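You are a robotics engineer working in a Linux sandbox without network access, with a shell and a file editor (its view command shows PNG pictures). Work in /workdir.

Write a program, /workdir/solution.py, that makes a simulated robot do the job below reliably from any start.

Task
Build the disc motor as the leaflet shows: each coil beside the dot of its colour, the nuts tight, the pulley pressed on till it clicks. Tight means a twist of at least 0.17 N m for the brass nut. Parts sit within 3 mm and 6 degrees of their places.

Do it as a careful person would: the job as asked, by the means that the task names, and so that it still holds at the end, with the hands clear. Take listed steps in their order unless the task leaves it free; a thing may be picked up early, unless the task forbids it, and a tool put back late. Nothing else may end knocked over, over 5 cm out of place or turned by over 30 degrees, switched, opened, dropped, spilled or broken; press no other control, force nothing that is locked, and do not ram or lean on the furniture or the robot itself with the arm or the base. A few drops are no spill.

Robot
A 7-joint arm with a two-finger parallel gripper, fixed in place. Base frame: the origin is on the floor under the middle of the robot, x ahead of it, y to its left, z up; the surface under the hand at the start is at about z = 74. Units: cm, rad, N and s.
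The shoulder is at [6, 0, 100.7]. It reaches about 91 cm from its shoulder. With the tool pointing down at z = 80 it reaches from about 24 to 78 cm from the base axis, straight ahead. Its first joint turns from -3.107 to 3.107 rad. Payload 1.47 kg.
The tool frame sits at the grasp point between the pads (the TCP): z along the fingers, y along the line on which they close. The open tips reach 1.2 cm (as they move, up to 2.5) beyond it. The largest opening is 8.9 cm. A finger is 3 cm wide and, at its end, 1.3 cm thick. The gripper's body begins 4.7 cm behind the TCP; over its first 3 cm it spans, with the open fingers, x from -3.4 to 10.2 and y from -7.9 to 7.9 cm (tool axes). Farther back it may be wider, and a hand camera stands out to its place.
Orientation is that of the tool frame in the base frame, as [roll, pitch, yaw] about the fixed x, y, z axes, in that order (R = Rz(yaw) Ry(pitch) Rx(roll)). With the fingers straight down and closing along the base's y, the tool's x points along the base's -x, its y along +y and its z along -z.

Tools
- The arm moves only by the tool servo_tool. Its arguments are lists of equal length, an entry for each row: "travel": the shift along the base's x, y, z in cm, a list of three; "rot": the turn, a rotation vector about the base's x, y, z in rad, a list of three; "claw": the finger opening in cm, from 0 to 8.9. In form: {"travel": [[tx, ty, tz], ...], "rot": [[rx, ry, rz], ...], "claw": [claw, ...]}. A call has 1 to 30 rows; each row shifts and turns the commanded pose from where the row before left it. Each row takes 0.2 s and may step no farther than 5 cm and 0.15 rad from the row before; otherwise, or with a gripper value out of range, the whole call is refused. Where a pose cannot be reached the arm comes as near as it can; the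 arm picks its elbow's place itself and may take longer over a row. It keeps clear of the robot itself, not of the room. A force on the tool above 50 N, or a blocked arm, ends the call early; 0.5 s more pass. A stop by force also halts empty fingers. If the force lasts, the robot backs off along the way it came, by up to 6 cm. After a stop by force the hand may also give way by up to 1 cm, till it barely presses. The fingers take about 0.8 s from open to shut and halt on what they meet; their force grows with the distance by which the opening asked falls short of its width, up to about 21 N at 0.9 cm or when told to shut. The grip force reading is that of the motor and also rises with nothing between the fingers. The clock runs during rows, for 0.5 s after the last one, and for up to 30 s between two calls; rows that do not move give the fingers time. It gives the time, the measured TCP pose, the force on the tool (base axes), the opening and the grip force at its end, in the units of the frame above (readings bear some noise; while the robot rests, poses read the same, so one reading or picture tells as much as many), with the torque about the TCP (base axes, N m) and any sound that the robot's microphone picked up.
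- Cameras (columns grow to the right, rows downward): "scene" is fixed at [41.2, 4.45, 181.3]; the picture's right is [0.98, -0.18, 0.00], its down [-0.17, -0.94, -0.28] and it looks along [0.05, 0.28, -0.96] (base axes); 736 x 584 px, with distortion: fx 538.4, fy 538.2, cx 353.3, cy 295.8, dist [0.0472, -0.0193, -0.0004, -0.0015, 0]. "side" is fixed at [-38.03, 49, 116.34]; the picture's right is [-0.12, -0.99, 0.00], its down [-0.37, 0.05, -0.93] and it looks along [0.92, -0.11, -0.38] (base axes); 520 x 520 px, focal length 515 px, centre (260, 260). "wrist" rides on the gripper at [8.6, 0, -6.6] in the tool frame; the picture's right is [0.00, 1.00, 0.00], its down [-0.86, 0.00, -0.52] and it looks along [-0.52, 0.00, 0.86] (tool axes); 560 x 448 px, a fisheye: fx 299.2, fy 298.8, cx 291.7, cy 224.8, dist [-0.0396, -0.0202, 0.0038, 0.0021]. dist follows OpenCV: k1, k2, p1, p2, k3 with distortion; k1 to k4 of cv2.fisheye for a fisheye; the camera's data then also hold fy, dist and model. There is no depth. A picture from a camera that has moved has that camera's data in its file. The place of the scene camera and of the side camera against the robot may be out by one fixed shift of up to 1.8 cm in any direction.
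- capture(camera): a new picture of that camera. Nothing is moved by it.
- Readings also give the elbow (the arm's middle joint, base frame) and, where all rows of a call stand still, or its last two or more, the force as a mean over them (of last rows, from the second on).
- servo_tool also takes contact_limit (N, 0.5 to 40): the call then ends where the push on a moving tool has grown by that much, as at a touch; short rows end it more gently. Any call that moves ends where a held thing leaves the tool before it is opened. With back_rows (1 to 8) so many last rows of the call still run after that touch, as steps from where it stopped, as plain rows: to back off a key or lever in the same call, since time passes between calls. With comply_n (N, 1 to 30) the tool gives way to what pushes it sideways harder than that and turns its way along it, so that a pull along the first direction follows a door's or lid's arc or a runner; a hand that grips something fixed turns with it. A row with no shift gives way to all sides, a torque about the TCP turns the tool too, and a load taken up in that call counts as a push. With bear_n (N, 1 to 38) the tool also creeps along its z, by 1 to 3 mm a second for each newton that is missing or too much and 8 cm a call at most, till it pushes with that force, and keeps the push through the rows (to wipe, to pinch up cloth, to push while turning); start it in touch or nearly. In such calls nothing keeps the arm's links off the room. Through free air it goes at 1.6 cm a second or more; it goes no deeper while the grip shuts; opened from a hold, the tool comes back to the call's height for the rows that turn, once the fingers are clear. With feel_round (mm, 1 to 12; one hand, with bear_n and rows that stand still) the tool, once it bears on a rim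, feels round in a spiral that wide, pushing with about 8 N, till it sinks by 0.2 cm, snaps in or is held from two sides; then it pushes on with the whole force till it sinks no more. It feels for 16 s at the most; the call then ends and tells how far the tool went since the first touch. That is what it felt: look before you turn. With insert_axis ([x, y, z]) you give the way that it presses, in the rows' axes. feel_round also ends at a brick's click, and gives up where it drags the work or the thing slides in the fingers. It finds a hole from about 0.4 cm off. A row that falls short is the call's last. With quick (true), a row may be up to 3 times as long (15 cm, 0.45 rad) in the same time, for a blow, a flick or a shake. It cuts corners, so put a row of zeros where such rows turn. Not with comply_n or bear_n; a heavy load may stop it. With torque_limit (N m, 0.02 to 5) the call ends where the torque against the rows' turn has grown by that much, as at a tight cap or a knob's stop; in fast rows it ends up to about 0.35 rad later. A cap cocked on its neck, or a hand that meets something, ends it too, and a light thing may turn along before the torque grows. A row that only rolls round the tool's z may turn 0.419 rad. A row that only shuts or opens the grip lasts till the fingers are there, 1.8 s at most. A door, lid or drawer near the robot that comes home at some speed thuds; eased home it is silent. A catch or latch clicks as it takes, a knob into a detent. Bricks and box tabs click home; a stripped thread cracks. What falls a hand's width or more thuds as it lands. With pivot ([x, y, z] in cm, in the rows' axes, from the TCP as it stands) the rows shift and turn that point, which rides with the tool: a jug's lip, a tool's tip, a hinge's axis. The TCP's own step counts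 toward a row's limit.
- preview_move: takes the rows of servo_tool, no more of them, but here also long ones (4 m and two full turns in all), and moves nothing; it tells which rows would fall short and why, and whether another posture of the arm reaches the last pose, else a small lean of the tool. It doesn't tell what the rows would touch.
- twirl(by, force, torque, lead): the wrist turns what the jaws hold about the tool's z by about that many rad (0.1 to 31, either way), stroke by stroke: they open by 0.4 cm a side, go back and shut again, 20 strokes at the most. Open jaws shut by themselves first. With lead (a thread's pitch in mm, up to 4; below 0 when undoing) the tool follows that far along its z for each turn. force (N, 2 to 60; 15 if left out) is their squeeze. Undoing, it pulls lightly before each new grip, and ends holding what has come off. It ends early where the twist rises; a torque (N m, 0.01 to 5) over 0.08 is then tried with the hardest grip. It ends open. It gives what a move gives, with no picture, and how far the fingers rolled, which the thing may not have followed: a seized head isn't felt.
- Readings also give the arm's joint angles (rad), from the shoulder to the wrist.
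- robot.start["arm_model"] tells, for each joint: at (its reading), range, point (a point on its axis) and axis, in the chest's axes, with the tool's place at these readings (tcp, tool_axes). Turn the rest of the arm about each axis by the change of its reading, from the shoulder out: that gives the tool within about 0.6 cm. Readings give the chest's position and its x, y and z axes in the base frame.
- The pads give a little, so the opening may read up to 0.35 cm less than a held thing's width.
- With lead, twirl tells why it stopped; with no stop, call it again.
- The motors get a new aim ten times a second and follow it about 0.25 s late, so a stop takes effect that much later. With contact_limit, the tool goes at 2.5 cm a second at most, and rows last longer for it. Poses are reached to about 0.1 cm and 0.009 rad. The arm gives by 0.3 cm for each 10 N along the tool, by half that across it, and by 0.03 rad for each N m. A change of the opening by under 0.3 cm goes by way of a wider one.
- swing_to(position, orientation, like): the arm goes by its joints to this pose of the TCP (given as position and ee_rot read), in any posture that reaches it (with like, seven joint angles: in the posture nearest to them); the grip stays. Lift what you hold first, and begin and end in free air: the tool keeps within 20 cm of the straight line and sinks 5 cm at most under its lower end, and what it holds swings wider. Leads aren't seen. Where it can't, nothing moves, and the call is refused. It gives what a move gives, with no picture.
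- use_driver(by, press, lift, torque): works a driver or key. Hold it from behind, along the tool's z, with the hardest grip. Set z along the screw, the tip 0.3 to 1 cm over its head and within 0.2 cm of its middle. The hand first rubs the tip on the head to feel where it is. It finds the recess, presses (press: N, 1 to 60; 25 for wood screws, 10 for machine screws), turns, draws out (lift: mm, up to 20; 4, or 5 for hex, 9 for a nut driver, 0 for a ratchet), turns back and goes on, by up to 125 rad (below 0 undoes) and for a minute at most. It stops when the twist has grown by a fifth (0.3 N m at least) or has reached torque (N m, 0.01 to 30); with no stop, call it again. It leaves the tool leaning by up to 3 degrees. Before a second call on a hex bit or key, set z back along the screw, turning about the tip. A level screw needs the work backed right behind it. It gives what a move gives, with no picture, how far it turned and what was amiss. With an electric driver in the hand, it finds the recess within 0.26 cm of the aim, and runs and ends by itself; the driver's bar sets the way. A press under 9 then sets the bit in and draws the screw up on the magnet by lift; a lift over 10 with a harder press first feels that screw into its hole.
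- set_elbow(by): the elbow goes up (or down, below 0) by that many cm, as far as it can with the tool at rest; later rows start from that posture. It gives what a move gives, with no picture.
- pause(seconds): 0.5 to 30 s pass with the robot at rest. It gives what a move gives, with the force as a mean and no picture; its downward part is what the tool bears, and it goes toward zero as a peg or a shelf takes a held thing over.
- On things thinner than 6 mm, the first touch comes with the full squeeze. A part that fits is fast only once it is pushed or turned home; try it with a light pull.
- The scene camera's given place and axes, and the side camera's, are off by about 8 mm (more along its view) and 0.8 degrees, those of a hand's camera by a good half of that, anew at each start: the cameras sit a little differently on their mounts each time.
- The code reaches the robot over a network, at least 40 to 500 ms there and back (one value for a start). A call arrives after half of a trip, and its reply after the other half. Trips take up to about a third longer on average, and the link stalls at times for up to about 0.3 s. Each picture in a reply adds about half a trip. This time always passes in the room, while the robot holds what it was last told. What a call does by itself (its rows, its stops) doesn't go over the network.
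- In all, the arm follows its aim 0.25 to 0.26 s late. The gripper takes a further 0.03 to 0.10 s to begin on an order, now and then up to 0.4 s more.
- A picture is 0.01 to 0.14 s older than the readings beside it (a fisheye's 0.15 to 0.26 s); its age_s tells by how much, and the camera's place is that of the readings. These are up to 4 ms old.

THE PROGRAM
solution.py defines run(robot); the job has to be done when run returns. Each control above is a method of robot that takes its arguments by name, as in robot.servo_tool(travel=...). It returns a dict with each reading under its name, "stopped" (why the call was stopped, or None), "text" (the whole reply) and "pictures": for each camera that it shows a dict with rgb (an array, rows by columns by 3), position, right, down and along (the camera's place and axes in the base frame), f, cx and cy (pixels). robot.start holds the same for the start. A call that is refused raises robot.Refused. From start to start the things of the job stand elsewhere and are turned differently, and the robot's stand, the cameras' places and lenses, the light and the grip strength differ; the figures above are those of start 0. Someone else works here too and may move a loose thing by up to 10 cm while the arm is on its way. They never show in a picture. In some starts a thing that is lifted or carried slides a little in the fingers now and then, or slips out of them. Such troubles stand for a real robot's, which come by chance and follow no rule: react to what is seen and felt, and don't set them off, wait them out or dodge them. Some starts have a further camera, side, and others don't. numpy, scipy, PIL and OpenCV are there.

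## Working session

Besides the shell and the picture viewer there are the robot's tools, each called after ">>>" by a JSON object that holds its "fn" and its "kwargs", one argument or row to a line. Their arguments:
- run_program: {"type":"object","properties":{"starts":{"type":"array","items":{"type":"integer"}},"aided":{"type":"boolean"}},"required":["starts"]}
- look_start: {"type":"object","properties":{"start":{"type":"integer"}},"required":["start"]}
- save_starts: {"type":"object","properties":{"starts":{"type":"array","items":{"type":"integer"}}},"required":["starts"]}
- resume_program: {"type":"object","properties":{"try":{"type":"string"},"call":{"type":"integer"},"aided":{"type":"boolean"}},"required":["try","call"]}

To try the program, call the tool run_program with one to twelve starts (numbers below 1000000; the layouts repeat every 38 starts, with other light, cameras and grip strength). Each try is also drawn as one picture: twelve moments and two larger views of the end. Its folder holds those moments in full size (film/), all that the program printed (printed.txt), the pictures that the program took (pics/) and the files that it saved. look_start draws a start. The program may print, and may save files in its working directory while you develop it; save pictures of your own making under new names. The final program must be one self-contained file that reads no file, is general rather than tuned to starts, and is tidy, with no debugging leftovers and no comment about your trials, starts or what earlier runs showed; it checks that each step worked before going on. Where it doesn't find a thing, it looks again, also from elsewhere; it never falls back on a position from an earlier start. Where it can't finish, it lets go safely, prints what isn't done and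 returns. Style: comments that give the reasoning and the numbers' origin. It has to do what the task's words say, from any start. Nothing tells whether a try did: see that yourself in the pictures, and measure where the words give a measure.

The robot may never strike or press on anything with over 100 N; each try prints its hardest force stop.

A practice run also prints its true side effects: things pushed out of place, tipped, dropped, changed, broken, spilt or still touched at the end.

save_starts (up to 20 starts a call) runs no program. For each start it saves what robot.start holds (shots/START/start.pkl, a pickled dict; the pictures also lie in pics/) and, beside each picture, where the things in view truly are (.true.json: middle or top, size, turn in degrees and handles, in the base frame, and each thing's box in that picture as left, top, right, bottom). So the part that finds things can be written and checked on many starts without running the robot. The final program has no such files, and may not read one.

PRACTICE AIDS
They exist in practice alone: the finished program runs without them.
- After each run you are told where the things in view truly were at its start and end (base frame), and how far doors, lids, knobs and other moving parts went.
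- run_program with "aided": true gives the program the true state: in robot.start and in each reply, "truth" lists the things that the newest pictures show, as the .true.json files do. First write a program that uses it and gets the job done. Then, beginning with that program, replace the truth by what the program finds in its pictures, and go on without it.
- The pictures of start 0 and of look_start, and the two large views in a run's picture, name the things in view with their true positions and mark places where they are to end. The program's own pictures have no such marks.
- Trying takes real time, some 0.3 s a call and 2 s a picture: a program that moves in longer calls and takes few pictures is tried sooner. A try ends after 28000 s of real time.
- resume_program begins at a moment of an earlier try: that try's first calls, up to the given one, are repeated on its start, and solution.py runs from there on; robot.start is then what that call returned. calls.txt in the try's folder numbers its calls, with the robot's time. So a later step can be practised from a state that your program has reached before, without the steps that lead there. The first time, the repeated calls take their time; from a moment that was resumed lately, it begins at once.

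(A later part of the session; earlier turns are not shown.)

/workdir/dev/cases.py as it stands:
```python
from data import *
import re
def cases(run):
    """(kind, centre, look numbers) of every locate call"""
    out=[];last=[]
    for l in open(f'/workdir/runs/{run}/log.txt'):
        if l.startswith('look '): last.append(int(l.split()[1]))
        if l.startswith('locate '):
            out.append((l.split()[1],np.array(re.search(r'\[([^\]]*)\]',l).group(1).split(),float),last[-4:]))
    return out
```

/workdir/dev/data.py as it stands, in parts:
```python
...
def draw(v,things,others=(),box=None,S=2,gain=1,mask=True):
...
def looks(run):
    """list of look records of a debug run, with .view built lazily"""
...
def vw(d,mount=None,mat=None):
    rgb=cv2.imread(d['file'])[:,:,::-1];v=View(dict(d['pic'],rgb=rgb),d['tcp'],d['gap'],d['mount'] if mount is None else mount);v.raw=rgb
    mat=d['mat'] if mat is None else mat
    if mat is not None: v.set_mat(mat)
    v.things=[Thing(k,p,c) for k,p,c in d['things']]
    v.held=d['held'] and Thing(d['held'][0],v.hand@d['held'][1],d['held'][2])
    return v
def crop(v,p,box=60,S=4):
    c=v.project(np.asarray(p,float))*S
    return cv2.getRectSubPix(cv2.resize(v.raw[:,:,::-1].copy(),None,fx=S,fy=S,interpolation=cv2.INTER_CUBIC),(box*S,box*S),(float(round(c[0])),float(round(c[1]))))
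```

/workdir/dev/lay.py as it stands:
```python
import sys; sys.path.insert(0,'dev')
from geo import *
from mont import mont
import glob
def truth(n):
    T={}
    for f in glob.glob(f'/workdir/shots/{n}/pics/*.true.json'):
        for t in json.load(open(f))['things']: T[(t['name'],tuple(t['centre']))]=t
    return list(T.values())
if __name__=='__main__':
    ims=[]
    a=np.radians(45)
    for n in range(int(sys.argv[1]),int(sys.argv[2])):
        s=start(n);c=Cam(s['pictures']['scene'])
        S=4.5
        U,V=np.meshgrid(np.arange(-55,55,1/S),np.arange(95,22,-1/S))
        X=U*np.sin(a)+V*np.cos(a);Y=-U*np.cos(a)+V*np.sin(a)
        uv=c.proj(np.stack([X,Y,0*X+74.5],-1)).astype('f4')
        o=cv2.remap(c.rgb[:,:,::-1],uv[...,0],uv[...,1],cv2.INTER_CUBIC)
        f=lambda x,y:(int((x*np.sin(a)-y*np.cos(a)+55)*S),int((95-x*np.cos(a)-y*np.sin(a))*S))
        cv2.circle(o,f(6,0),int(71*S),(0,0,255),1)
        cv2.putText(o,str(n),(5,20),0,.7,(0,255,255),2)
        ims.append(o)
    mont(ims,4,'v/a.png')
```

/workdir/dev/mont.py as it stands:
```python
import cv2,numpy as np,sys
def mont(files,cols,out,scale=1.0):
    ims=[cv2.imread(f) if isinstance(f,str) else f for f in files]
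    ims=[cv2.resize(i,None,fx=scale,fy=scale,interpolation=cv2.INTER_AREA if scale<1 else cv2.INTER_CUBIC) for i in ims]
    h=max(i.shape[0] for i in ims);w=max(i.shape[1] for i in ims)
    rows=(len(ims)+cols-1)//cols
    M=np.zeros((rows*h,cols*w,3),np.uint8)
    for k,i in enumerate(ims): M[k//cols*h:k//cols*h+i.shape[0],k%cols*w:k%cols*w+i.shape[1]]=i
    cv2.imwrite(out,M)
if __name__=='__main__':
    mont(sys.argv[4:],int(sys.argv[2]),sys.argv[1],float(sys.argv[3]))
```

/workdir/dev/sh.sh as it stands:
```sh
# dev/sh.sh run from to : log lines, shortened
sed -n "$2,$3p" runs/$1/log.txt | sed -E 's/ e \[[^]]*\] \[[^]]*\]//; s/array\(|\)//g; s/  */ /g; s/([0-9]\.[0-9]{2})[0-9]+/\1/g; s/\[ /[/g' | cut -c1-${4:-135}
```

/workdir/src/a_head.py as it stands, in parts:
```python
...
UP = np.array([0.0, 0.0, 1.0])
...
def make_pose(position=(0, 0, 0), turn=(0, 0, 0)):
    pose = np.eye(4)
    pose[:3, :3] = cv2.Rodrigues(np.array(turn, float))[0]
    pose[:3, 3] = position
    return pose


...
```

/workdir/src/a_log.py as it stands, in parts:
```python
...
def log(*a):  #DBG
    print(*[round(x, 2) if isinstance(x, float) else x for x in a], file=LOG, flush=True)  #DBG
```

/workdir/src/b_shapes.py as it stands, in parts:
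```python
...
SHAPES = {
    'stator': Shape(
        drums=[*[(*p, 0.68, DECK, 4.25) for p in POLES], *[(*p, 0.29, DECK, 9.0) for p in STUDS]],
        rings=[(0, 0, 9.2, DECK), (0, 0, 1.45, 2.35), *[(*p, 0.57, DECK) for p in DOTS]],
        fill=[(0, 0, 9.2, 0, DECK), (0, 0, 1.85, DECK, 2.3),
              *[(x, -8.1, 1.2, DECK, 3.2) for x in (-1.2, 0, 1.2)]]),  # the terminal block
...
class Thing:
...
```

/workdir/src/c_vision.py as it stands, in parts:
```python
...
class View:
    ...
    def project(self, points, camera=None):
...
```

>>> {"fn": "run_program", "kwargs": {
  "starts": [15,16,17,20,23,24,26,27,28,29]
}}

```text
start 15: the program ran to its end; ended at 1912 s after 993 calls; force stops 0; side effects: none; picture: runs/017_start15/film.png
truly, at the start (base frame, cm): stator plate middle [60.7, 20.5, 78.5], turned 49.0 degrees; red pole coil middle [42.1, 13.5, 75.2], turned -151.0 degrees; yellow pole coil middle [42.5, 31.7, 75.2], turned -138.0 degrees; blue pole coil middle [20.8, 32.1, 75.2], turned -87.0 degrees; red pole coil middle [46.2, 24.7, 75.2], turned -39.0 degrees; yellow pole coil middle [28.9, 27.5, 75.2], turned -70.0 degrees; blue pole coil middle [37.4, 36.1, 75.2], turned 82.0 degrees; ball bearing middle [41.2, 20.8, 74.6], turned 41.0 degrees; ball bearing middle [50.6, 50.0, 74.6], turned 57.0 degrees; motor shaft middle [53.9, 38.0, 78.2], turned -45.0 degrees; rotor disc middle [66.3, -2.3, 75.0], turned -31.0 degrees; spacer sleeve middle [52.9, 32.2, 76.6], turned -154.0 degrees; spacer sleeve middle [48.5, 38.9, 76.6], turned 104.0 degrees; spacer sleeve middle [48.2, 33.0, 76.6], turned -60.0 degrees; bearing plate middle [79.1, 7.5, 74.6], turned -43.0 degrees; brass nut middle [79.7, -13.8, 75.0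], turned 80.0 degrees
truly, at the end (base frame, cm): stator plate middle [60.7, 20.5, 78.5], turned 49.0 degrees; red pole coil middle [57.8, 17.3, 77.0], turned -92.0 degrees; yellow pole coil middle [59.3, 24.8, 77.0], turned 137.0 degrees; blue pole coil middle [65.0, 19.7, 77.0], turned -73.0 degrees; red pole coil middle [63.6, 23.8, 77.0], turned -53.0 degrees; yellow pole coil middle [62.1, 16.4, 77.0], turned -104.0 degrees; blue pole coil middle [56.4, 21.4, 77.0], turned 116.0 degrees; ball bearing middle [60.7, 20.6, 76.4], turned 35.0 degrees; ball bearing middle [60.7, 20.6, 82.0], turned 39.0 degrees; motor shaft middle [60.7, 20.6, 80.0], turned -63.0 degrees; rotor disc middle [60.7, 20.6, 79.6], turned -8.0 degrees; spacer sleeve middle [54.7, 25.8, 78.4], turned -76.0 degrees; spacer sleeve middle [68.3, 23.1, 78.4], turned 83.0 degrees; spacer sleeve middle [59.0, 12.8, 78.4], turned -16.0 degrees; bearing plate middle [62.6, 21.3, 81.7], turned -71.0 degrees; brass nut middle [79.7, -13.8, 75.0], turned 80.0 degrees
sleeve: TEST DROP
upper bearing: TEST DROP
upper bearing: no bearing was found
upper bearing: no bearing was found
upper bearing: no bearing was found
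upper bearing: no bearing was found
upper bearing: no bearing was found
Not done: upper bearing, nut, nut, nut, pulley

start 16: the program ran to its end; ended at 1339 s after 709 calls; force stops 0; side effects: none; picture: runs/017_start16/film.png
truly, at the start (base frame, cm): stator plate middle [43.0, 20.1, 78.5], turned -140.0 degrees; red pole coil middle [28.4, 38.8, 75.2], turned -34.0 degrees; yellow pole coil middle [28.9, 25.8, 75.2], turned -34.0 degrees; blue pole coil middle [16.7, 49.0, 75.2], turned 8.0 degrees; red pole coil middle [33.0, 28.9, 75.2], turned -40.0 degrees; yellow pole coil middle [37.9, 41.0, 75.2], turned -81.0 degrees; blue pole coil middle [26.5, 32.1, 75.2], turned -159.0 degrees; ball bearing middle [36.0, 34.5, 74.6], turned 50.0 degrees; ball bearing middle [60.7, 24.1, 74.6], turned 61.0 degrees; motor shaft middle [46.8, 45.1, 78.2], turned -45.0 degrees; rotor disc middle [55.7, 5.6, 75.0], turned -114.0 degrees; spacer sleeve middle [52.4, 41.2, 76.6], turned -77.0 degrees; spacer sleeve middle [48.9, 36.6, 76.6], turned -163.0 degrees; spacer sleeve middle [20.8, 31.2, 76.6], turned -139.0 degrees; bearing plate middle [75.4, 9.5, 74.6], turned 139.0 degrees; brass nut middle [60.5, -5.4, 75.0], turned 123.0 degrees
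truly, at the end (base frame, cm): stator plate middle [43.0, 20.0, 78.5], turned -139.0 degrees; red pole coil middle [46.3, 22.8, 77.0], turned -22.0 degrees; yellow pole coil middle [43.9, 15.7, 77.0], turned 34.0 degrees; blue pole coil middle [38.8, 21.5, 77.0], turned 2.0 degrees; red pole coil middle [39.6, 17.2, 77.0], turned -34.0 degrees; yellow pole coil middle [42.2, 24.4, 77.0], turned -132.0 degrees; blue pole coil middle [47.1, 18.6, 77.0], turned -150.0 degrees; ball bearing middle [43.0, 20.0, 76.4], turned 30.0 degrees; ball bearing middle [43.1, 20.0, 82.0], turned 70.0 degrees; motor shaft middle [43.1, 20.0, 80.0], turned -64.0 degrees; rotor disc middle [43.0, 20.0, 79.6], turned -92.0 degrees; spacer sleeve middle [45.7, 27.5, 78.4], turned -58.0 degrees; spacer sleeve middle [48.1, 14.0, 78.4], turned -73.0 degrees; spacer sleeve middle [35.1, 18.6, 78.4], turned 164.0 degrees; bearing plate middle [41.1, 19.6, 81.6], turned 101.0 degrees; brass nut middle [48.2, 14.0, 82.7], turned -81.0 degrees
lower bearing: TEST DROP
upper bearing: the bearing slipped out of the fingers
nut: TEST DROP
The motor is built.

start 17: the program ran to its end; ended at 2032 s after 872 calls; force stops 0; side effects: none; picture: runs/017_start17/film.png
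truly, at the start (base frame, cm): stator plate middle [49.0, 21.6, 78.5], turned 138.0 degrees; red pole coil middle [25.4, 23.4, 75.2], turned -58.0 degrees; yellow pole coil middle [15.4, 30.6, 75.2], turned -154.0 degrees; blue pole coil middle [26.5, 45.3, 75.2], turned 48.0 degrees; red pole coil middle [32.7, 34.7, 75.2], turned 11.0 degrees; yellow pole coil middle [23.7, 30.9, 75.2], turned 179.0 degrees; blue pole coil middle [19.3, 35.7, 75.2], turned 101.0 degrees; ball bearing middle [11.2, 50.1, 74.6], turned -141.0 degrees; ball bearing middle [34.7, 12.9, 74.6], turned 75.0 degrees; motor shaft middle [43.3, 41.6, 78.2], turned -45.0 degrees; rotor disc middle [53.4, -1.4, 75.0], turned -50.0 degrees; spacer sleeve middle [43.9, 50.9, 76.6], turned 65.0 degrees; spacer sleeve middle [52.5, 40.4, 76.6], turned -51.0 degrees; spacer sleeve middle [29.9, 48.3, 76.6], turned -8.0 degrees; bearing plate middle [75.6, 4.9, 74.6], turned 27.0 degrees; brass nut middle [63.3, -7.9, 75.0], turned 138.0 degrees
truly, at the end (base frame, cm): stator plate middle [49.0, 21.6, 78.5], turned 138.0 degrees; red pole coil middle [45.8, 24.4, 77.0], turned 1.0 degrees; yellow pole coil middle [53.3, 22.9, 77.0], turned -124.0 degrees; blue pole coil middle [48.1, 17.2, 77.0], turned -29.0 degrees; red pole coil middle [52.3, 18.6, 77.0], turned -49.0 degrees; yellow pole coil middle [44.9, 20.2, 77.0], turned 146.0 degrees; blue pole coil middle [50.0, 25.9, 77.0], turned 19.0 degrees; ball bearing middle [11.2, 50.1, 74.6], turned -141.0 degrees; ball bearing middle [49.0, 21.6, 76.4], turned 76.0 degrees; motor shaft middle [47.8, 32.6, 75.8], turned -159.0 degrees; rotor disc middle [53.4, -1.4, 75.0], turned -50.0 degrees; spacer sleeve middle [43.9, 50.9, 76.6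], turned 65.0 degrees; spacer sleeve middle [52.5, 40.4, 76.6], turned -51.0 degrees; spacer sleeve middle [29.9, 48.3, 76.6], turned -8.0 degrees; bearing plate middle [75.6, 4.9, 74.6], turned 27.0 degrees; brass nut middle [63.3, -7.9, 75.0], turned 138.0 degrees
coil: the coil is not where it was
shaft: TEST DROP
shaft: no shaft was found
shaft: no shaft was found
shaft: no shaft was found
shaft: no shaft was found
shaft: no shaft was found
Not done: shaft, rotor, sleeve, sleeve, sleeve, bearing plate, upper bearing, nut, nut, nut, pulley

start 20: the program ran to its end; ended at 1246 s after 585 calls; force stops 0; side effects: none; picture: runs/017_start20/film.png
truly, at the start (base frame, cm): stator plate middle [43.0, -0.4, 78.5], turned 2.0 degrees; red pole coil middle [35.8, 13.3, 75.2], turned -132.0 degrees; yellow pole coil middle [42.5, 20.6, 75.2], turned -97.0 degrees; blue pole coil middle [42.5, 36.9, 75.2], turned -63.0 degrees; red pole coil middle [50.1, 13.2, 75.2], turned -162.0 degrees; yellow pole coil middle [49.5, 28.5, 75.2], turned 149.0 degrees; blue pole coil middle [43.0, 29.6, 75.2], turned 7.0 degrees; ball bearing middle [33.3, 42.6, 74.6], turned 76.0 degrees; ball bearing middle [33.4, 34.6, 74.6], turned -154.0 degrees; motor shaft middle [60.0, 18.8, 78.2], turned -90.0 degrees; rotor disc middle [40.5, -18.4, 75.0], turned -99.0 degrees; spacer sleeve middle [58.2, 12.3, 76.6], turned 11.0 degrees; spacer sleeve middle [66.7, 30.1, 76.6], turned 74.0 degrees; spacer sleeve middle [62.9, 31.7, 76.6], turned 131.0 degrees; bearing plate middle [58.1, -20.4, 74.6], turned -94.0 degrees; brass nut middle [33.4, -33.0, 75.0], turned 108.0 degrees
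truly, at the end (base frame, cm): stator plate middle [43.0, -0.4, 78.5], turned 2.0 degrees; red pole coil middle [38.6, -0.5, 77.0], turned -131.0 degrees; yellow pole coil middle [45.1, 3.5, 77.0], turned -35.0 degrees; blue pole coil middle [45.3, -4.2, 77.0], turned -69.0 degrees; red pole coil middle [47.3, -0.2, 77.0], turned 171.0 degrees; yellow pole coil middle [40.9, -4.2, 77.0], turned 83.0 degrees; blue pole coil middle [40.7, 3.3, 77.0], turned -2.0 degrees; ball bearing middle [43.0, -0.4, 82.0], turned 13.0 degrees; ball bearing middle [43.0, -0.4, 76.4], turned 146.0 degrees; motor shaft middle [43.0, -0.4, 80.0], turned -109.0 degrees; rotor disc middle [43.0, -0.5, 79.6], turned -75.0 degrees; spacer sleeve middle [42.7, 7.5, 78.4], turned -84.0 degrees; spacer sleeve middle [50.0, -4.1, 78.4], turned 25.0 degrees; spacer sleeve middle [36.3, -4.7, 78.4], turned 146.0 degrees; bearing plate middle [44.8, -1.4, 81.6], turned -119.0 degrees; brass nut middle [42.7, 7.6, 82.7], turned -53.0 degrees
coil: TEST DROP
sleeve: TEST DROP
The motor is built.

start 23: the program ran to its end; ended at 1363 s after 632 calls; force stops 0; side effects: none; picture: runs/017_start23/film.png
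truly, at the start (base frame, cm): stator plate middle [50.2, 16.3, 78.5], turned 147.0 degrees; red pole coil middle [34.4, 24.9, 75.2], turned -73.0 degrees; yellow pole coil middle [28.9, 27.5, 75.2], turned 142.0 degrees; blue pole coil middle [20.4, 40.6, 75.2], turned 70.0 degrees; red pole coil middle [41.8, 39.6, 75.2], turned 45.0 degrees; yellow pole coil middle [32.3, 35.9, 75.2], turned -57.0 degrees; blue pole coil middle [35.9, 45.7, 75.2], turned -139.0 degrees; ball bearing middle [48.8, 36.5, 74.6], turned -127.0 degrees; ball bearing middle [64.4, 25.0, 74.6], turned -114.0 degrees; motor shaft middle [50.4, 41.6, 78.2], turned -45.0 degrees; rotor disc middle [59.0, -1.6, 75.0], turned -48.0 degrees; spacer sleeve middle [20.9, 28.2, 76.6], turned -154.0 degrees; spacer sleeve middle [42.7, 32.4, 76.6], turned -149.0 degrees; spacer sleeve middle [31.1, 21.3, 76.6], turned 95.0 degrees; bearing plate middle [81.3, 14.5, 74.6], turned -56.0 degrees; brass nut middle [66.1, -6.8, 75.0], turned 133.0 degrees
truly, at the end (base frame, cm): stator plate middle [50.1, 16.3, 78.5], turned 147.0 degrees; red pole coil middle [46.5, 18.6, 77.0], turned -150.0 degrees; yellow pole coil middle [46.2, 14.3, 77.0], turned 137.0 degrees; blue pole coil middle [50.4, 20.6, 77.0], turned -2.0 degrees; red pole coil middle [53.8, 13.9, 77.0], turned -4.0 degrees; yellow pole coil middle [54.1, 18.2, 77.0], turned -175.0 degrees; blue pole coil middle [49.8, 11.9, 77.0], turned 163.0 degrees; ball bearing middle [50.2, 16.3, 82.0], turned -146.0 degrees; ball bearing middle [50.2, 16.3, 76.4], turned -116.0 degrees; motor shaft middle [50.2, 16.3, 80.0], turned -62.0 degrees; rotor disc middle [50.2, 16.2, 79.6], turned -25.0 degrees; spacer sleeve middle [46.6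, 23.4, 78.4], turned -102.0 degrees; spacer sleeve middle [45.8, 9.6, 78.4], turned -135.0 degrees; spacer sleeve middle [58.2, 15.8, 78.4], turned 46.0 degrees; bearing plate middle [52.2, 16.2, 81.6], turned -93.0 degrees; brass nut middle [45.7, 9.6, 82.7], turned -75.0 degrees
shaft: TEST DROP
bearing plate: TEST DROP
The motor is built.

start 24: the program ran to its end; ended at 3253 s after 1438 calls; force stops 0; side effects: none; picture: runs/017_start24/film.png
truly, at the start (base frame, cm): stator plate middle [47.6, 31.6, 78.5], turned -47.0 degrees; red pole coil middle [29.8, 33.7, 75.2], turned 22.0 degrees; yellow pole coil middle [20.2, 40.9, 75.2], turned -71.0 degrees; blue pole coil middle [9.6, 52.3, 75.2], turned -146.0 degrees; red pole coil middle [24.6, 36.7, 75.2], turned 114.0 degrees; yellow pole coil middle [39.7, 49.2, 75.2], turned -46.0 degrees; blue pole coil middle [20.0, 50.3, 75.2], turned 55.0 degrees; ball bearing middle [36.3, 54.1, 74.6], turned 47.0 degrees; ball bearing middle [26.8, 47.3, 74.6], turned 4.0 degrees; motor shaft middle [46.8, 52.2, 78.2], turned -45.0 degrees; rotor disc middle [56.7, 12.7, 75.0], turned -40.0 degrees; spacer sleeve middle [47.9, 62.2, 76.6], turned -18.0 degrees; spacer sleeve middle [54.4, 67.2, 76.6], turned 163.0 degrees; spacer sleeve middle [33.6, 37.5, 76.6], turned 19.0 degrees; bearing plate middle [71.6, 23.2, 74.6], turned -45.0 degrees; brass nut middle [60.6, 0.7, 75.0], turned -159.0 degrees
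truly, at the end (base frame, cm): stator plate middle [47.5, 31.5, 78.5], turned -48.0 degrees; red pole coil middle [50.5, 28.3, 77.0], turned -63.0 degrees; yellow pole coil middle [43.2, 30.5, 77.0], turned -42.0 degrees; blue pole coil middle [46.2, 27.4, 77.0], turned 110.0 degrees; red pole coil middle [44.6, 34.8, 77.0], turned 178.0 degrees; yellow pole coil middle [51.8, 32.4, 77.0], turned -83.0 degrees; blue pole coil middle [48.9, 35.7, 77.0], turned -29.0 degrees; ball bearing middle [47.6, 31.5, 76.4], turned 18.0 degrees; ball bearing middle [47.5, 31.5, 82.0], turned -25.0 degrees; motor shaft middle [47.5, 31.5, 80.0], turned -63.0 degrees; rotor disc middle [47.6, 31.5, 79.6], turned -15.0 degrees; spacer sleeve middle [39.9, 34.0, 78.4], turned 99.0 degrees; spacer sleeve middle [49.2, 23.7, 78.4], turned -52.0 degrees; spacer sleeve middle [53.4, 37.0, 78.4], turned 3.0 degrees; bearing plate middle [49.0, 32.9, 81.6], turned -48.0 degrees; brass nut middle [39.9, 33.9, 82.7], turned 5.0 degrees
coil: the coil is not where it was
rotor: TEST DROP
sleeve: no sleeve was found
sleeve: no sleeve was found
sleeve: the arm was stopped on its way (out of reach)
sleeve: TEST DROP
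nut: the nut did not get tight
nut: the nut did not get tight
pulley: the pulley slipped out of the fingers
The motor is built.

start 26: the program ran to its end; ended at 816 s after 460 calls; force stops 0; side effects: none; picture: runs/017_start26/film.png
truly, at the start (base frame, cm): stator plate middle [41.9, 28.9, 78.5], turned -50.0 degrees; red pole coil middle [24.9, 49.0, 75.2], turned 66.0 degrees; yellow pole coil middle [18.0, 35.2, 75.2], turned -29.0 degrees; blue pole coil middle [10.1, 51.2, 75.2], turned 174.0 degrees; red pole coil middle [22.8, 30.6, 75.2], turned -86.0 degrees; yellow pole coil middle [25.5, 56.4, 75.2], turned -65.0 degrees; blue pole coil middle [13.0, 56.6, 75.2], turned -14.0 degrees; ball bearing middle [48.8, 43.0, 74.6], turned 0.0 degrees; ball bearing middle [19.7, 70.8, 74.6], turned -173.0 degrees; motor shaft middle [39.8, 52.2, 78.2], turned -45.0 degrees; rotor disc middle [50.2, 12.0, 75.0], turned -45.0 degrees; spacer sleeve middle [16.3, 41.9, 76.6], turned 15.0 degrees; spacer sleeve middle [24.3, 66.3, 76.6], turned -100.0 degrees; spacer sleeve middle [57.1, 25.8, 76.6], turned -77.0 degrees; bearing plate middle [73.7, 18.1, 74.6], turned -58.0 degrees; brass nut middle [59.0, 0.0, 75.0], turned 106.0 degrees
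truly, at the end (base frame, cm): stator plate middle [41.9, 28.9, 78.5], turned -50.0 degrees; red pole coil middle [39.1, 32.2, 77.0], turned -19.0 degrees; yellow pole coil middle [46.2, 29.7, 77.0], turned -58.0 degrees; blue pole coil middle [43.3, 33.1, 77.0], turned 69.0 degrees; red pole coil middle [44.8, 25.5, 77.0], turned -70.0 degrees; yellow pole coil middle [37.3, 26.1, 77.3], turned -19.0 degrees; blue pole coil middle [13.0, 56.6, 75.2], turned -14.0 degrees; ball bearing middle [41.9, 28.9, 76.4], turned -6.0 degrees; ball bearing middle [19.7, 70.8, 74.6], turned -173.0 degrees; motor shaft middle [39.8, 52.2, 78.2], turned -45.0 degrees; rotor disc middle [50.2, 12.0, 75.0], turned -45.0 degrees; spacer sleeve middle [16.3, 41.9, 76.6], turned 15.0 degrees; spacer sleeve middle [24.3, 66.3, 76.6], turned -100.0 degrees; spacer sleeve middle [57.1, 25.8, 76.6], turned -77.0 degrees; bearing plate middle [73.7, 18.1, 74.6], turned -58.0 degrees; brass nut middle [59.0, 0.0, 75.0], turned 106.0 degrees
coil: TEST DROP
coil: the fingers met something on the way down to the coil
coil: the fingers met something on the way down to the coil
coil: the fingers met something on the way down to the coil
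coil: the fingers met something on the way down to the coil
coil: the fingers met something on the way down to the coil
Not done: coil, coil, shaft, rotor, sleeve, sleeve, sleeve, bearing plate, upper bearing, nut, nut, nut, pulley

start 27: the program ran to its end; ended at 1654 s after 799 calls; force stops 0; side effects: none; picture: runs/017_start27/film.png
truly, at the start (base frame, cm): stator plate middle [51.4, 26.9, 78.5], turned -59.0 degrees; red pole coil middle [29.9, 27.0, 75.2], turned 146.0 degrees; yellow pole coil middle [26.5, 33.8, 75.2], turned -81.0 degrees; blue pole coil middle [20.2, 39.0, 75.2], turned -22.0 degrees; red pole coil middle [40.6, 37.3, 75.2], turned -53.0 degrees; yellow pole coil middle [32.7, 38.8, 75.2], turned -16.0 degrees; blue pole coil middle [27.8, 44.0, 75.2], turned 165.0 degrees; ball bearing middle [63.9, 35.3, 74.6], turned -120.0 degrees; ball bearing middle [44.3, 46.2, 74.6], turned 44.0 degrees; motor shaft middle [50.4, 48.6, 78.2], turned -45.0 degrees; rotor disc middle [61.1, 4.9, 75.0], turned -47.0 degrees; spacer sleeve middle [56.5, 42.6, 76.6], turned -180.0 degrees; spacer sleeve middle [49.0, 57.7, 76.6], turned 45.0 degrees; spacer sleeve middle [21.0, 46.6, 76.6], turned -19.0 degrees; bearing plate middle [74.5, 14.0, 74.6], turned -37.0 degrees; brass nut middle [68.6, -3.0, 75.0], turned 58.0 degrees
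truly, at the end (base frame, cm): stator plate middle [51.4, 26.9, 78.5], turned -59.0 degrees; red pole coil middle [49.2, 30.6, 77.0], turned 74.0 degrees; yellow pole coil middle [47.1, 26.8, 77.0], turned -46.0 degrees; blue pole coil middle [49.3, 23.0, 77.0], turned -116.0 degrees; red pole coil middle [53.7, 23.1, 77.0], turned -40.0 degrees; yellow pole coil middle [55.9, 27.0, 77.0], turned -44.0 degrees; blue pole coil middle [53.6, 30.7, 77.0], turned 100.0 degrees; ball bearing middle [51.5, 26.9, 76.4], turned -121.0 degrees; ball bearing middle [44.3, 46.2, 74.6], turned 44.0 degrees; motor shaft middle [46.6, 42.8, 74.8], turned 172.0 degrees; rotor disc middle [61.1, 4.9, 75.0], turned -47.0 degrees; spacer sleeve middle [56.5, 42.6, 76.6], turned -180.0 degrees; spacer sleeve middle [49.0, 57.7, 76.6], turned 45.0 degrees; spacer sleeve middle [21.0, 46.6, 76.6], turned -19.0 degrees; bearing plate middle [74.5, 14.0, 74.6], turned -37.0 degrees; brass nut middle [68.6, -3.0, 75.0], turned 58.0 degrees
shaft: the shaft slipped out of the fingers
shaft: no shaft was found
shaft: no shaft was found
shaft: no shaft was found
shaft: no shaft was found
shaft: no shaft was found
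Not done: shaft, rotor, sleeve, sleeve, sleeve, bearing plate, upper bearing, nut, nut, nut, pulley

start 28: the program ran to its end; ended at 1548 s after 889 calls; force stops 0; side effects: none; picture: runs/017_start28/film.png
truly, at the start (base frame, cm): stator plate middle [41.2, 26.9, 78.5], turned 146.0 degrees; red pole coil middle [21.8, 23.9, 75.2], turned 160.0 degrees; yellow pole coil middle [17.3, 29.7, 75.2], turned -54.0 degrees; blue pole coil middle [5.2, 44.4, 75.2], turned -55.0 degrees; red pole coil middle [30.5, 37.0, 75.2], turned 156.0 degrees; yellow pole coil middle [23.8, 39.9, 75.2], turned -67.0 degrees; blue pole coil middle [24.5, 32.6, 75.2], turned -48.0 degrees; ball bearing middle [23.1, 47.8, 74.6], turned 141.0 degrees; ball bearing middle [30.5, 45.2, 74.6], turned -119.0 degrees; motor shaft middle [39.7, 45.1, 78.2], turned -45.0 degrees; rotor disc middle [47.7, 4.8, 75.0], turned 30.0 degrees; spacer sleeve middle [13.8, 40.6, 76.6], turned -15.0 degrees; spacer sleeve middle [9.1, 35.4, 76.6], turned -146.0 degrees; spacer sleeve middle [13.0, 32.0, 76.6], turned -74.0 degrees; bearing plate middle [62.7, 14.8, 74.6], turned 130.0 degrees; brass nut middle [54.0, -10.0, 75.0], turned -58.0 degrees
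truly, at the end (base frame, cm): stator plate middle [41.2, 26.8, 78.5], turned 146.0 degrees; red pole coil middle [44.9, 24.4, 77.0], turned 101.0 degrees; yellow pole coil middle [45.2, 28.8, 77.0], turned -60.0 degrees; blue pole coil middle [41.6, 31.2, 77.0], turned -172.0 degrees; red pole coil middle [37.6, 29.3, 77.0], turned -85.0 degrees; yellow pole coil middle [37.3, 24.9, 77.0], turned -78.0 degrees; blue pole coil middle [41.0, 22.5, 77.0], turned -109.0 degrees; ball bearing middle [41.3, 26.9, 82.0], turned 113.0 degrees; ball bearing middle [41.2, 26.8, 76.4], turned -150.0 degrees; motor shaft middle [41.2, 26.8, 80.0], turned -61.0 degrees; rotor disc middle [41.2, 26.9, 79.6], turned 60.0 degrees; spacer sleeve middle [49.2, 26.3, 78.4], turned -108.0 degrees; spacer sleeve middle [37.7, 34.0, 78.4], turned -115.0 degrees; spacer sleeve middle [36.8, 20.2, 78.4], turned -109.0 degrees; bearing plate middle [40.2, 25.2, 81.6], turned 146.0 degrees; brass nut middle [36.8, 20.2, 82.7], turned 121.0 degrees
lower bearing: the bearing slipped out of the fingers
coil: the coil slipped out of the fingers
coil: the coil slipped out of the fingers
nut: the nut slipped out of the fingers
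nut: the nut does not show in its place
The motor is built.

start 29: the program ran to its end; ended at 1021 s after 557 calls; force stops 0; side effects: none; picture: runs/017_start29/film.png
truly, at the start (base frame, cm): stator plate middle [59.5, 28.6, 78.5], turned -77.0 degrees; red pole coil middle [38.6, 24.7, 75.2], turned -42.0 degrees; yellow pole coil middle [30.1, 32.3, 75.2], turned 137.0 degrees; blue pole coil middle [22.7, 38.2, 75.2], turned 2.0 degrees; red pole coil middle [42.6, 36.5, 75.2], turned -73.0 degrees; yellow pole coil middle [36.5, 38.7, 75.2], turned -62.0 degrees; blue pole coil middle [25.6, 49.2, 75.2], turned 68.0 degrees; ball bearing middle [47.9, 42.2, 74.6], turned 158.0 degrees; ball bearing middle [43.2, 19.0, 74.6], turned -137.0 degrees; motor shaft middle [53.9, 45.1, 78.2], turned -45.0 degrees; rotor disc middle [63.9, 3.2, 75.0], turned -46.0 degrees; spacer sleeve middle [55.6, 62.7, 76.6], turned 51.0 degrees; spacer sleeve middle [46.7, 59.9, 76.6], turned -43.0 degrees; spacer sleeve middle [49.8, 58.1, 76.6], turned 125.0 degrees; bearing plate middle [82.5, 12.4, 74.6], turned -57.0 degrees; brass nut middle [77.9, -1.7, 75.0], turned 37.0 degrees
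truly, at the end (base frame, cm): stator plate middle [59.5, 28.6, 78.5], turned -76.0 degrees; red pole coil middle [58.5, 32.9, 77.0], turned 59.0 degrees; yellow pole coil middle [55.3, 29.9, 77.0], turned 150.0 degrees; blue pole coil middle [62.7, 31.7, 77.0], turned 68.0 degrees; red pole coil middle [60.6, 24.3, 77.0], turned -28.0 degrees; yellow pole coil middle [63.7, 27.4, 77.0], turned -97.0 degrees; blue pole coil middle [56.3, 25.6, 77.0], turned -42.0 degrees; ball bearing middle [59.5, 28.6, 76.4], turned 149.0 degrees; ball bearing middle [59.5, 28.6, 82.0], turned -137.0 degrees; motor shaft middle [59.5, 28.6, 80.0], turned -60.0 degrees; rotor disc middle [59.5, 28.7, 79.6], turned -18.0 degrees; spacer sleeve middle [57.2, 21.0, 78.4], turned 74.0 degrees; spacer sleeve middle [54.0, 34.5, 78.4], turned 49.0 degrees; spacer sleeve middle [67.3, 30.5, 78.4], turned 141.0 degrees; bearing plate middle [61.5, 29.2, 81.6], turned -77.0 degrees; brass nut middle [67.3, 30.5, 82.7], turned -160.0 degrees
The motor is built.
```

```bash
cd /workdir; f() { grep -E "^(HUNT|recentre|EXAMINED|TROUBLE|find|locate|look)" runs/017_start$1/log.txt | awk '/^look/{l=$2;next} /TROUBLE/{t++} t>='$2'{print "["l"] "$0}' | sed -E 's/array\(|\)|\(//g; s/  */ /g; s/\[ /[/g; s/([0-9]\.[0-9]{2})[0-9]+/\1/g' | cut -c1-230 | head -$3; }; echo 15; f 15 2 16; echo 17; f 17 2 22; echo 27; f 27 1 22
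```

```text
15
[91] TROUBLE TEST DROP at 687.3
[102] find bearing None [] []
[102] HUNT bearing None [0.18, 0.13, [54.4, 23.6, 76.8], 0.16, 0.11, [57.6, 14.4, 76.8], 0.13, 0.10, [55.2, 19.2, 76.8], 0.14, 0.09, [56. , 27.2, 76.8], 0.11, 0.07, [53.2, 18.4, 84.4]]
[106] recentre 0.52 [-0.6 -0.2 0.4]
[106] locate bearing [53.84 23.37 77.17] [0.29, 39, 0.18, 74, 0.25, 18, 0.18, 75, 0.2, 0, 0.23, 80, 0.29, 39, 0.18, 74] [53.35 23.74 76.51] [0.91 0.32 0.26]
[106] EXAMINED bearing 0.28 0.18 [53.35 23.74 76.51] lean 74.89
[110] recentre 0.59 [-0.6 -0.6 0. ]
[110] locate bearing [57.04 13.77 76.77] [0.32, 59, 0.2, 72, 0.22, 7, 0.14, 77, 0.32, 59, 0.2, 72, 0.14, -19, 0.2, 42] [57.09 13.05 76.5 ] [-0.37 -0.88 0.29]
[110] EXAMINED bearing 0.32 0.20 [57.09 13.05 76.5 ] lean 72.9
[114] HUNT bearing None [0.48, 0.34, [53.6, 18.4, 77.6], 0.46, 0.34, [54. , 18.4, 79.6], 0.46, 0.32, [54.4, 16.4, 77.2], 0.58, 0.24, [67.2, 33.2, 83.2], 0.48, 0.20, [66. , 33.2, 85.2]]
[118] recentre 0.67 [-0.2 -0.2 0. ]
[118] locate bearing [53.44 18.17 77.57] [0.29, 46, 0.26, 88, 0.21, 10, 0.26, 61, 0.21, 10, 0.28, 61, 0.21, 9, 0.25, 61] [53.4 16.05 75.63] [-0.85 -0.53 0.02]
[118] EXAMINED bearing 0.28 0.26 [53.43 16.03 75.63] lean 88.83
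[122] recentre 0.72 [3. 3.4 -1.2]
[122] locate bearing [70.24 36.57 81.97] [0.19, -3, 0.08, 82, 0.19, -3, 0.08, 82, 0.13, -45, 0.16, 81, 0.19, -6, 0.09, 75] [71.1 36.62 79.72] [-0.9 0.42 0.13]
[122] EXAMINED bearing 0.19 0.08 [71.09 36.6 79.72] lean 82.38
17
[63] TROUBLE TEST DROP at 503.0
[74] find shaft None [] []
[74] HUNT shaft None [0.06, 0.05, [47.5, 34.5, 74.9], 0.03, 0.03, [47.7, 34.2, 74.4], 0.03, 0.02, [47.7, 34.2, 76.4], 0.02, 0.02, [48.1, 32.2, 75.6], 0.02, 0.02, [48.5, 30.2, 76.8]]
[78] recentre 0.07 [0.2 -0.2 -0.09]
[78] locate shaft [47.66 34.3 74.82] [0.25, 32, 0.34, 65, 0.12, -48, 0.33, 121, 0.25, 32, 0.34, 65, 0.15, -30, 0.28, 51] [47.97 32.73 76.17] [0.32 -0.85 0.41]
[78] EXAMINED shaft 0.25 0.34 [47.97 32.73 76.17] lean 65.99
[82] recentre 0.26 [-0.2 -0.6 0.4]
[82] locate shaft [48.28 29.6 77.22] [0.13, -31, 0.19, 92, 0.14, -28, 0.2, 91, 0.13, -31, 0.19, 92, 0.07, -62, 0.23, 68] [46.98 29.04 75.99] [-0.95 -0.3 -0.04]
[82] EXAMINED shaft 0.14 0.19 [46.97 29.07 75.99] lean 92.38
[86] HUNT shaft None [0.33, 0.31, [46.9, 27.4, 78.4], 0.32, 0.21, [42.9, 23. , 78. ], 0.33, 0.15, [55.3, 20.2, 78.4], 0.34, 0.15, [44.9, 17. , 78.4], 0.34, 0.13, [50.9, 15.4, 78. ]]
[90] recentre 0.34 [-0.2 0.2 0. ]
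[90] locate shaft [46.68 27.6 78.42] [0.13, -27, 0.21, 105, 0.12, -39, 0.17, 106, 0.09, -44, 0.25, 74, 0.08, -43, 0.25, 75] [47.33 26.36 76.38] [-0.43 0.86 -0.27]
[90] EXAMINED shaft 0.12 0.20 [47.33 26.36 76.38] lean 105.81
[94] recentre 0.36 [-0.2 0.2 0. ]
[94] locate shaft [42.68 23.2 78.02] [0.05, -71, 0.25, 67, 0.04, -85, 0.23, 108, 0.05, -82, 0.25, 112, 0.02, -94, 0.22, 95] [41.54 23.56 76.53] [-0.18 -0.91 0.39]
[94] EXAMINED shaft 0.05 0.25 [41.54 23.57 76.53] lean 67.27
[94] TROUBLE no shaft was found at 800.0
[105] find shaft None [0.24] []
[105] HUNT shaft None [0.35, 0.18, [41.7, 20.2, 78.4], 0.37, 0.17, [42.1, 18.6, 79.6], 0.35, 0.16, [42.1, 19. , 81.6], 0.36, 0.15, [43.3, 17. , 78.8], 0.34, 0.13, [44.9, 15.8, 78.4]]
[109] recentre 0.32 [0.2 0.2 0. ]
[109] locate shaft [41.89 20.41 78.42] [0.09, -55, 0.12, 57, 0.09, -55, 0.12, 57, 0.05, -87, 0.09, 94, 0.05, -87, 0.12, 67] [42.18 19.2 77.4 ] [0.48 -0.69 0.54]
[109] EXAMINED shaft 0.09 0.12 [42.18 19.2 77.4 ] lean 57.4
27
[47] TROUBLE the shaft slipped out of the fingers at 331.3
[58] find shaft None [] []
[58] HUNT shaft None [0.18, 0.08, [46.9, 43.9, 74.9], 0.02, 0.01, [51.3, 26.7, 79.2], 0.02, 0.01, [46.1, 39.5, 74.4], 0.01, 0.01, [51.3, 28.7, 79.2], 0.01, 0.01, [51.3, 26.7, 81.2]]
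[62] recentre 0.09 [0.2 0.2 -0.09]
[62] locate shaft [47.14 44.11 74.78] [0.24, 24, 0.54, 94, 0.24, 24, 0.54, 94, 0.21, 8, 0.53, 94, 0.15, -26, 0.45, 93] [46.75 42.84 74.78] [-0.2 -0.98 -0.08]
[62] EXAMINED shaft 0.26 0.53 [46.69 42.86 74.78] lean 94.66
[66] recentre 0.09 [0.2 0.2 -0.09]
[66] locate shaft [47.14 44.11 74.78] [0.26, 37, 0.51, 93, 0.26, 37, 0.51, 93, 0.23, 19, 0.53, 95, 0.13, -42, 0.5, 88] [46.87 42.78 74.84] [-0.13 -0.99 -0.06]
[66] EXAMINED shaft 0.25 0.50 [46.87 42.78 74.84] lean 93.37
[70] HUNT shaft None [0.36, 0.35, [51.3, 33.5, 78. ], 0.34, 0.28, [56.9, 30.3, 78. ], 0.34, 0.26, [46.1, 29.9, 78. ], 0.35, 0.20, [57.3, 23.9, 78. ], 0.34, 0.17, [51.7, 20.7, 78. ]]
[74] recentre 0.39 [0.2 0.2 0. ]
[74] locate shaft [51.47 33.68 77.98] [0.07, -62, 0.24, 59, 0.03, -93, 0.19, 101, 0.07, -61, 0.21, 62, 0.03, -87, 0.22, 75] [52.49 34.04 76.79] [-0.85 -0.17 0.5 ]
[74] EXAMINED shaft 0.07 0.24 [52.49 34.04 76.79] lean 59.85
[78] recentre 0.37 [0.2 0.2 0. ]
[78] locate shaft [57.07 30.48 77.98] [0.08, -58, 0.28, 57, 0.04, -81, 0.23, 85, 0.03, -77, 0.19, 103, 0.07, -63, 0.2, 65] [57.4 31.86 76.94] [0.47 -0.7 0.53]
[78] EXAMINED shaft 0.08 0.27 [57.39 31.86 76.94] lean 57.92
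[78] TROUBLE no shaft was found at 590.5
[89] find shaft None [] []
[89] HUNT shaft None [0.33, 0.24, [45.3, 30.3, 77.6], 0.36, 0.17, [51.3, 19.9, 78. ], 0.32, 0.14, [49.3, 19.9, 77.6], 0.31, 0.14, [53.3, 19.9, 77.6], 0.47, 0.07, [62.9, 57.9, 74.9]]
[93] recentre 0.36 [0.2 0.2 0. ]
[93] locate shaft [45.48 30.48 77.58] [0.06, -51, 0.2, 92, 0.1, -60, 0.2, 89, 0.06, -54, 0.17, 112, 0.08, -57, 0.17, 69] [44.19 29.43 75.74] [-0.34 -0.94 -0.05]
[93] EXAMINED shaft 0.06 0.19 [44.2 29.44 75.74] lean 92.69
```

```bash
cd /workdir/dev && cat > t22.py <<'E'
from cases import *
import data
ims=[]
def axis_pose(mid,ax,kind):
    ax=np.array(ax,float);ax/=np.linalg.norm(ax);r=np.cross(UP,ax);r=r/np.linalg.norm(r)*np.arccos(ax[2])
    return make_pose(mid,r)@make_pose(-SHAPES[kind].middle)
if __name__=='__main__':
  for run,n,mid,ax in [('017_start17',78,[47.97,32.73,76.17],[.32,-.85,.41]),('017_start27',62,[46.69,42.86,74.78],[-.2,-.98,-.08])]:
    L=looks(run)
    for k in range(n-3,n+1):
        v=vw(L[k]);t=Thing('shaft',axis_pose(mid,ax,'shaft'));p=v.project(t.middle)
        ims.append(crop(v,t.middle,180,2))
    for k in range(n-3,n+1):
        v=vw(L[k]);im=draw(v,[t],v.things,box=180,S=2,mask=False);ims.append(im)
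  mont(ims,4,'/workdir/v/a.png')
E
python3 t22.py
```

```text
(no output)
```

View /workdir/v/a.png

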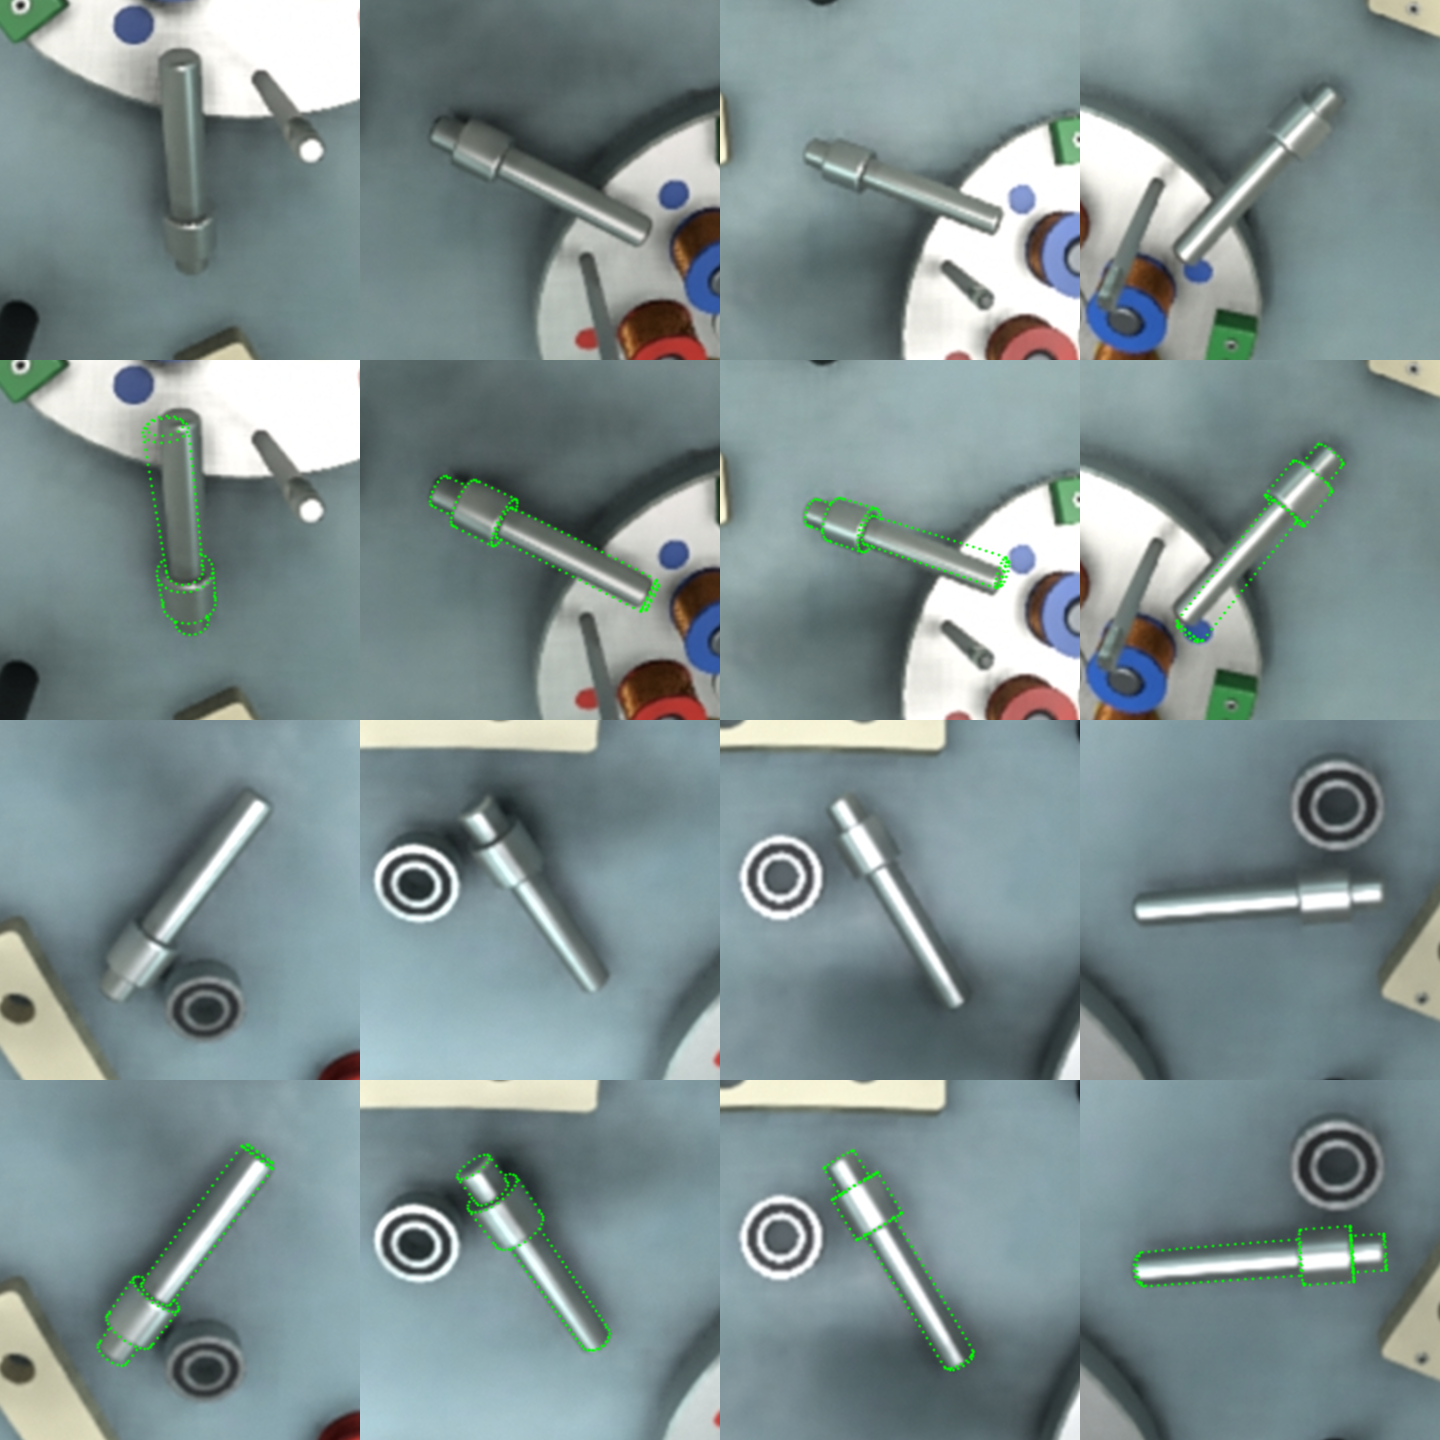

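```bash
cd /workdir && grep -nE "^(EXAMINED|TROUBLE|plan|hover|locate)" runs/017_start26/log.txt | sed -E 's/array\(|\)|\(//g; s/  */ /g; s/\[ /[/g; s/([0-9]\.[0-9]{2})[0-9]+/\1/g' | cut -c1-200 | sed -n '17,36p'; n=$(grep -n "TROUBLE the fingers met" runs/017_start26/log.txt | head -1 | cut -d: -f1); bash dev/sh.sh 017_start26 $((n-12)) $n 170; cd dev; cat > t.py <<'E'
from t22 import *
run='017_start26';L=looks(run);C=cases(run);ims=[]
kind,c,ls=C[0];print(C)
txt=[l for l in open(f'/workdir/runs/{run}/log.txt') if l.startswith('locate')][0]
mid,ax=[np.array(x.split(),float) for x in re.findall(r'\[([^\]\[()]*)\]',txt)[-2:]]
for k in ls+[ls[-1]+1]:
    v=vw(L[k]);t=Thing('coil',axis_pose(mid,ax,'coil'));ims.append(draw(v,[t],v.things,box=170,S=2,mask=False))
mont(ims,3,'/workdir/v/a.png')
E
python3 t.py
```

```text
259:hover coil 0.62 0.62 [-0. -0.02 0. ]
265:plan_drop [0.27 1.78 0.3 ]
269:TROUBLE TEST DROP at 258.3
344:locate coil [37.13 26.1 77.57] [0.46, 118, 0.85, 89, 0.46, 118, 0.85, 90, 0.47, 117, 0.84, 89, 0.46, 114, 0.85, 90] [37.3 26.09 77.32] [-0.32 -0.95 0. ]
345:EXAMINED coil 0.47 0.84 [37.28 26.1 77.32] lean 89.93
347:plan coil [2.9, -0.09, [37.39, 26.44, 79.22, 1.24, -0.4 ], 3.2, 3.9]
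354:hover coil 0.42 0.38 [0.04 -0.02 0. ]
356:TROUBLE the fingers met something on the way down to the coil at 370.8
431:locate coil [37.11 26.09 77.57] [0.48, 125, 0.85, 89, 0.47, 115, 0.85, 90, 0.48, 125, 0.85, 89, 0.47, 119, 0.85, 89] [37.31 26.08 77.35] [-0.32 -0.95 0.01]
432:EXAMINED coil 0.48 0.84 [37.3 26.08 77.35] lean 89.65
434:plan coil [2.64, -0.07, [37.81, 27.57, 79.13, 1.24, -0.2 ], 3.2, 3.9]
442:hover coil 0.44 0.43 [0.01 0.04 0. ]
444:TROUBLE the fingers met something on the way down to the coil at 478.8
519:locate coil [37.12 26.09 77.57] [0.47, 114, 0.85, 89, 0.46, 110, 0.85, 90, 0.46, 113, 0.85, 89, 0.46, 112, 0.85, 90] [37.31 26.06 77.36] [-0.33 -0.94 0.01]
520:EXAMINED coil 0.46 0.84 [37.32 26.05 77.36] lean 89.33
522:plan coil [2.3, -0.16, [37.48, 26.51, 79.06, 1.24, -0.4 ], 3.2, 3.9]
529:hover coil 0.43 0.4 [0.01 0.07 0. ]
531:TROUBLE the fingers met something on the way down to the coil at 584.9
606:locate coil [37.12 26.09 77.57] [0.47, 122, 0.85, 90, 0.47, 117, 0.85, 89, 0.47, 122, 0.85, 90, 0.47, 121, 0.85, 89] [37.29 26.03 77.31] [0.32 0.95 -0.01]
607:EXAMINED coil 0.47 0.84 [37.29 26.09 77.31] lean 89.64
locate coil [37.13 26.1 77.57] [(0.46, 118, 0.85, 89, (0.46, 118, 0.85, 90, (0.47, 117, 0.84, 89, (0.46, 114, 0.85, 90] [37.3 26.09 77.32] [-0.32 -0.95 0. ]
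EXAMINED coil 0.47 0.84 [37.28 26.1 77.32] lean 89.93
SEAT coil yellow
plan coil [2.9, -0.09, [37.39, 26.44, 79.22, 1.24, -0.4 ], 3.2, 3.9]
PICK coil yellow [37.67 27.25 77.31]
travel [37.39 26.44 83.57 1.24 -0.4 ]
 365.9 [37.39 26.48 83.52] F [0. -0.2 -0.5] g 4.9 q [0.1 -0.21 1.16 -0.33] 
 366.9 [37.37 26.47 83.53] F [0.5 -0.3 0.5] g 3.89 q [0.1 -0.21 1.17 -0.32] 
 368.0 [37.37 26.47 83.53] F [0.4 0.4 0.5] g 3.89 q [0.1 -0.21 1.17 -0.32] 
look 55
hover coil 0.42 0.38 [0.04 -0.02 0. ]
 370.8 [37.48 26.45 80.74] F [0.3 -0.1 -0.2] g 3.89 q [0.1 -0.23 1.1 -0.31] stopped in row 10: the force on the tool changed by as much as was asked; the commanded pose n
TROUBLE the fingers met something on the way down to the coil at 370.8
[('coil', array([37.13, 26.1 , 77.57]), [51, 52, 53, 54]), ('coil', array([37.11, 26.09, 77.57]), [67, 68, 69, 70]), ('coil', array([37.12, 26.09, 77.57]), [83, 84, 85, 86]), ('coil', array([37.12, 26.09, 77.57]), [99, 100, 101, 102]), ('coil', array([37.12, 26.1 , 77.57]), [115, 116, 117, 118])]
```

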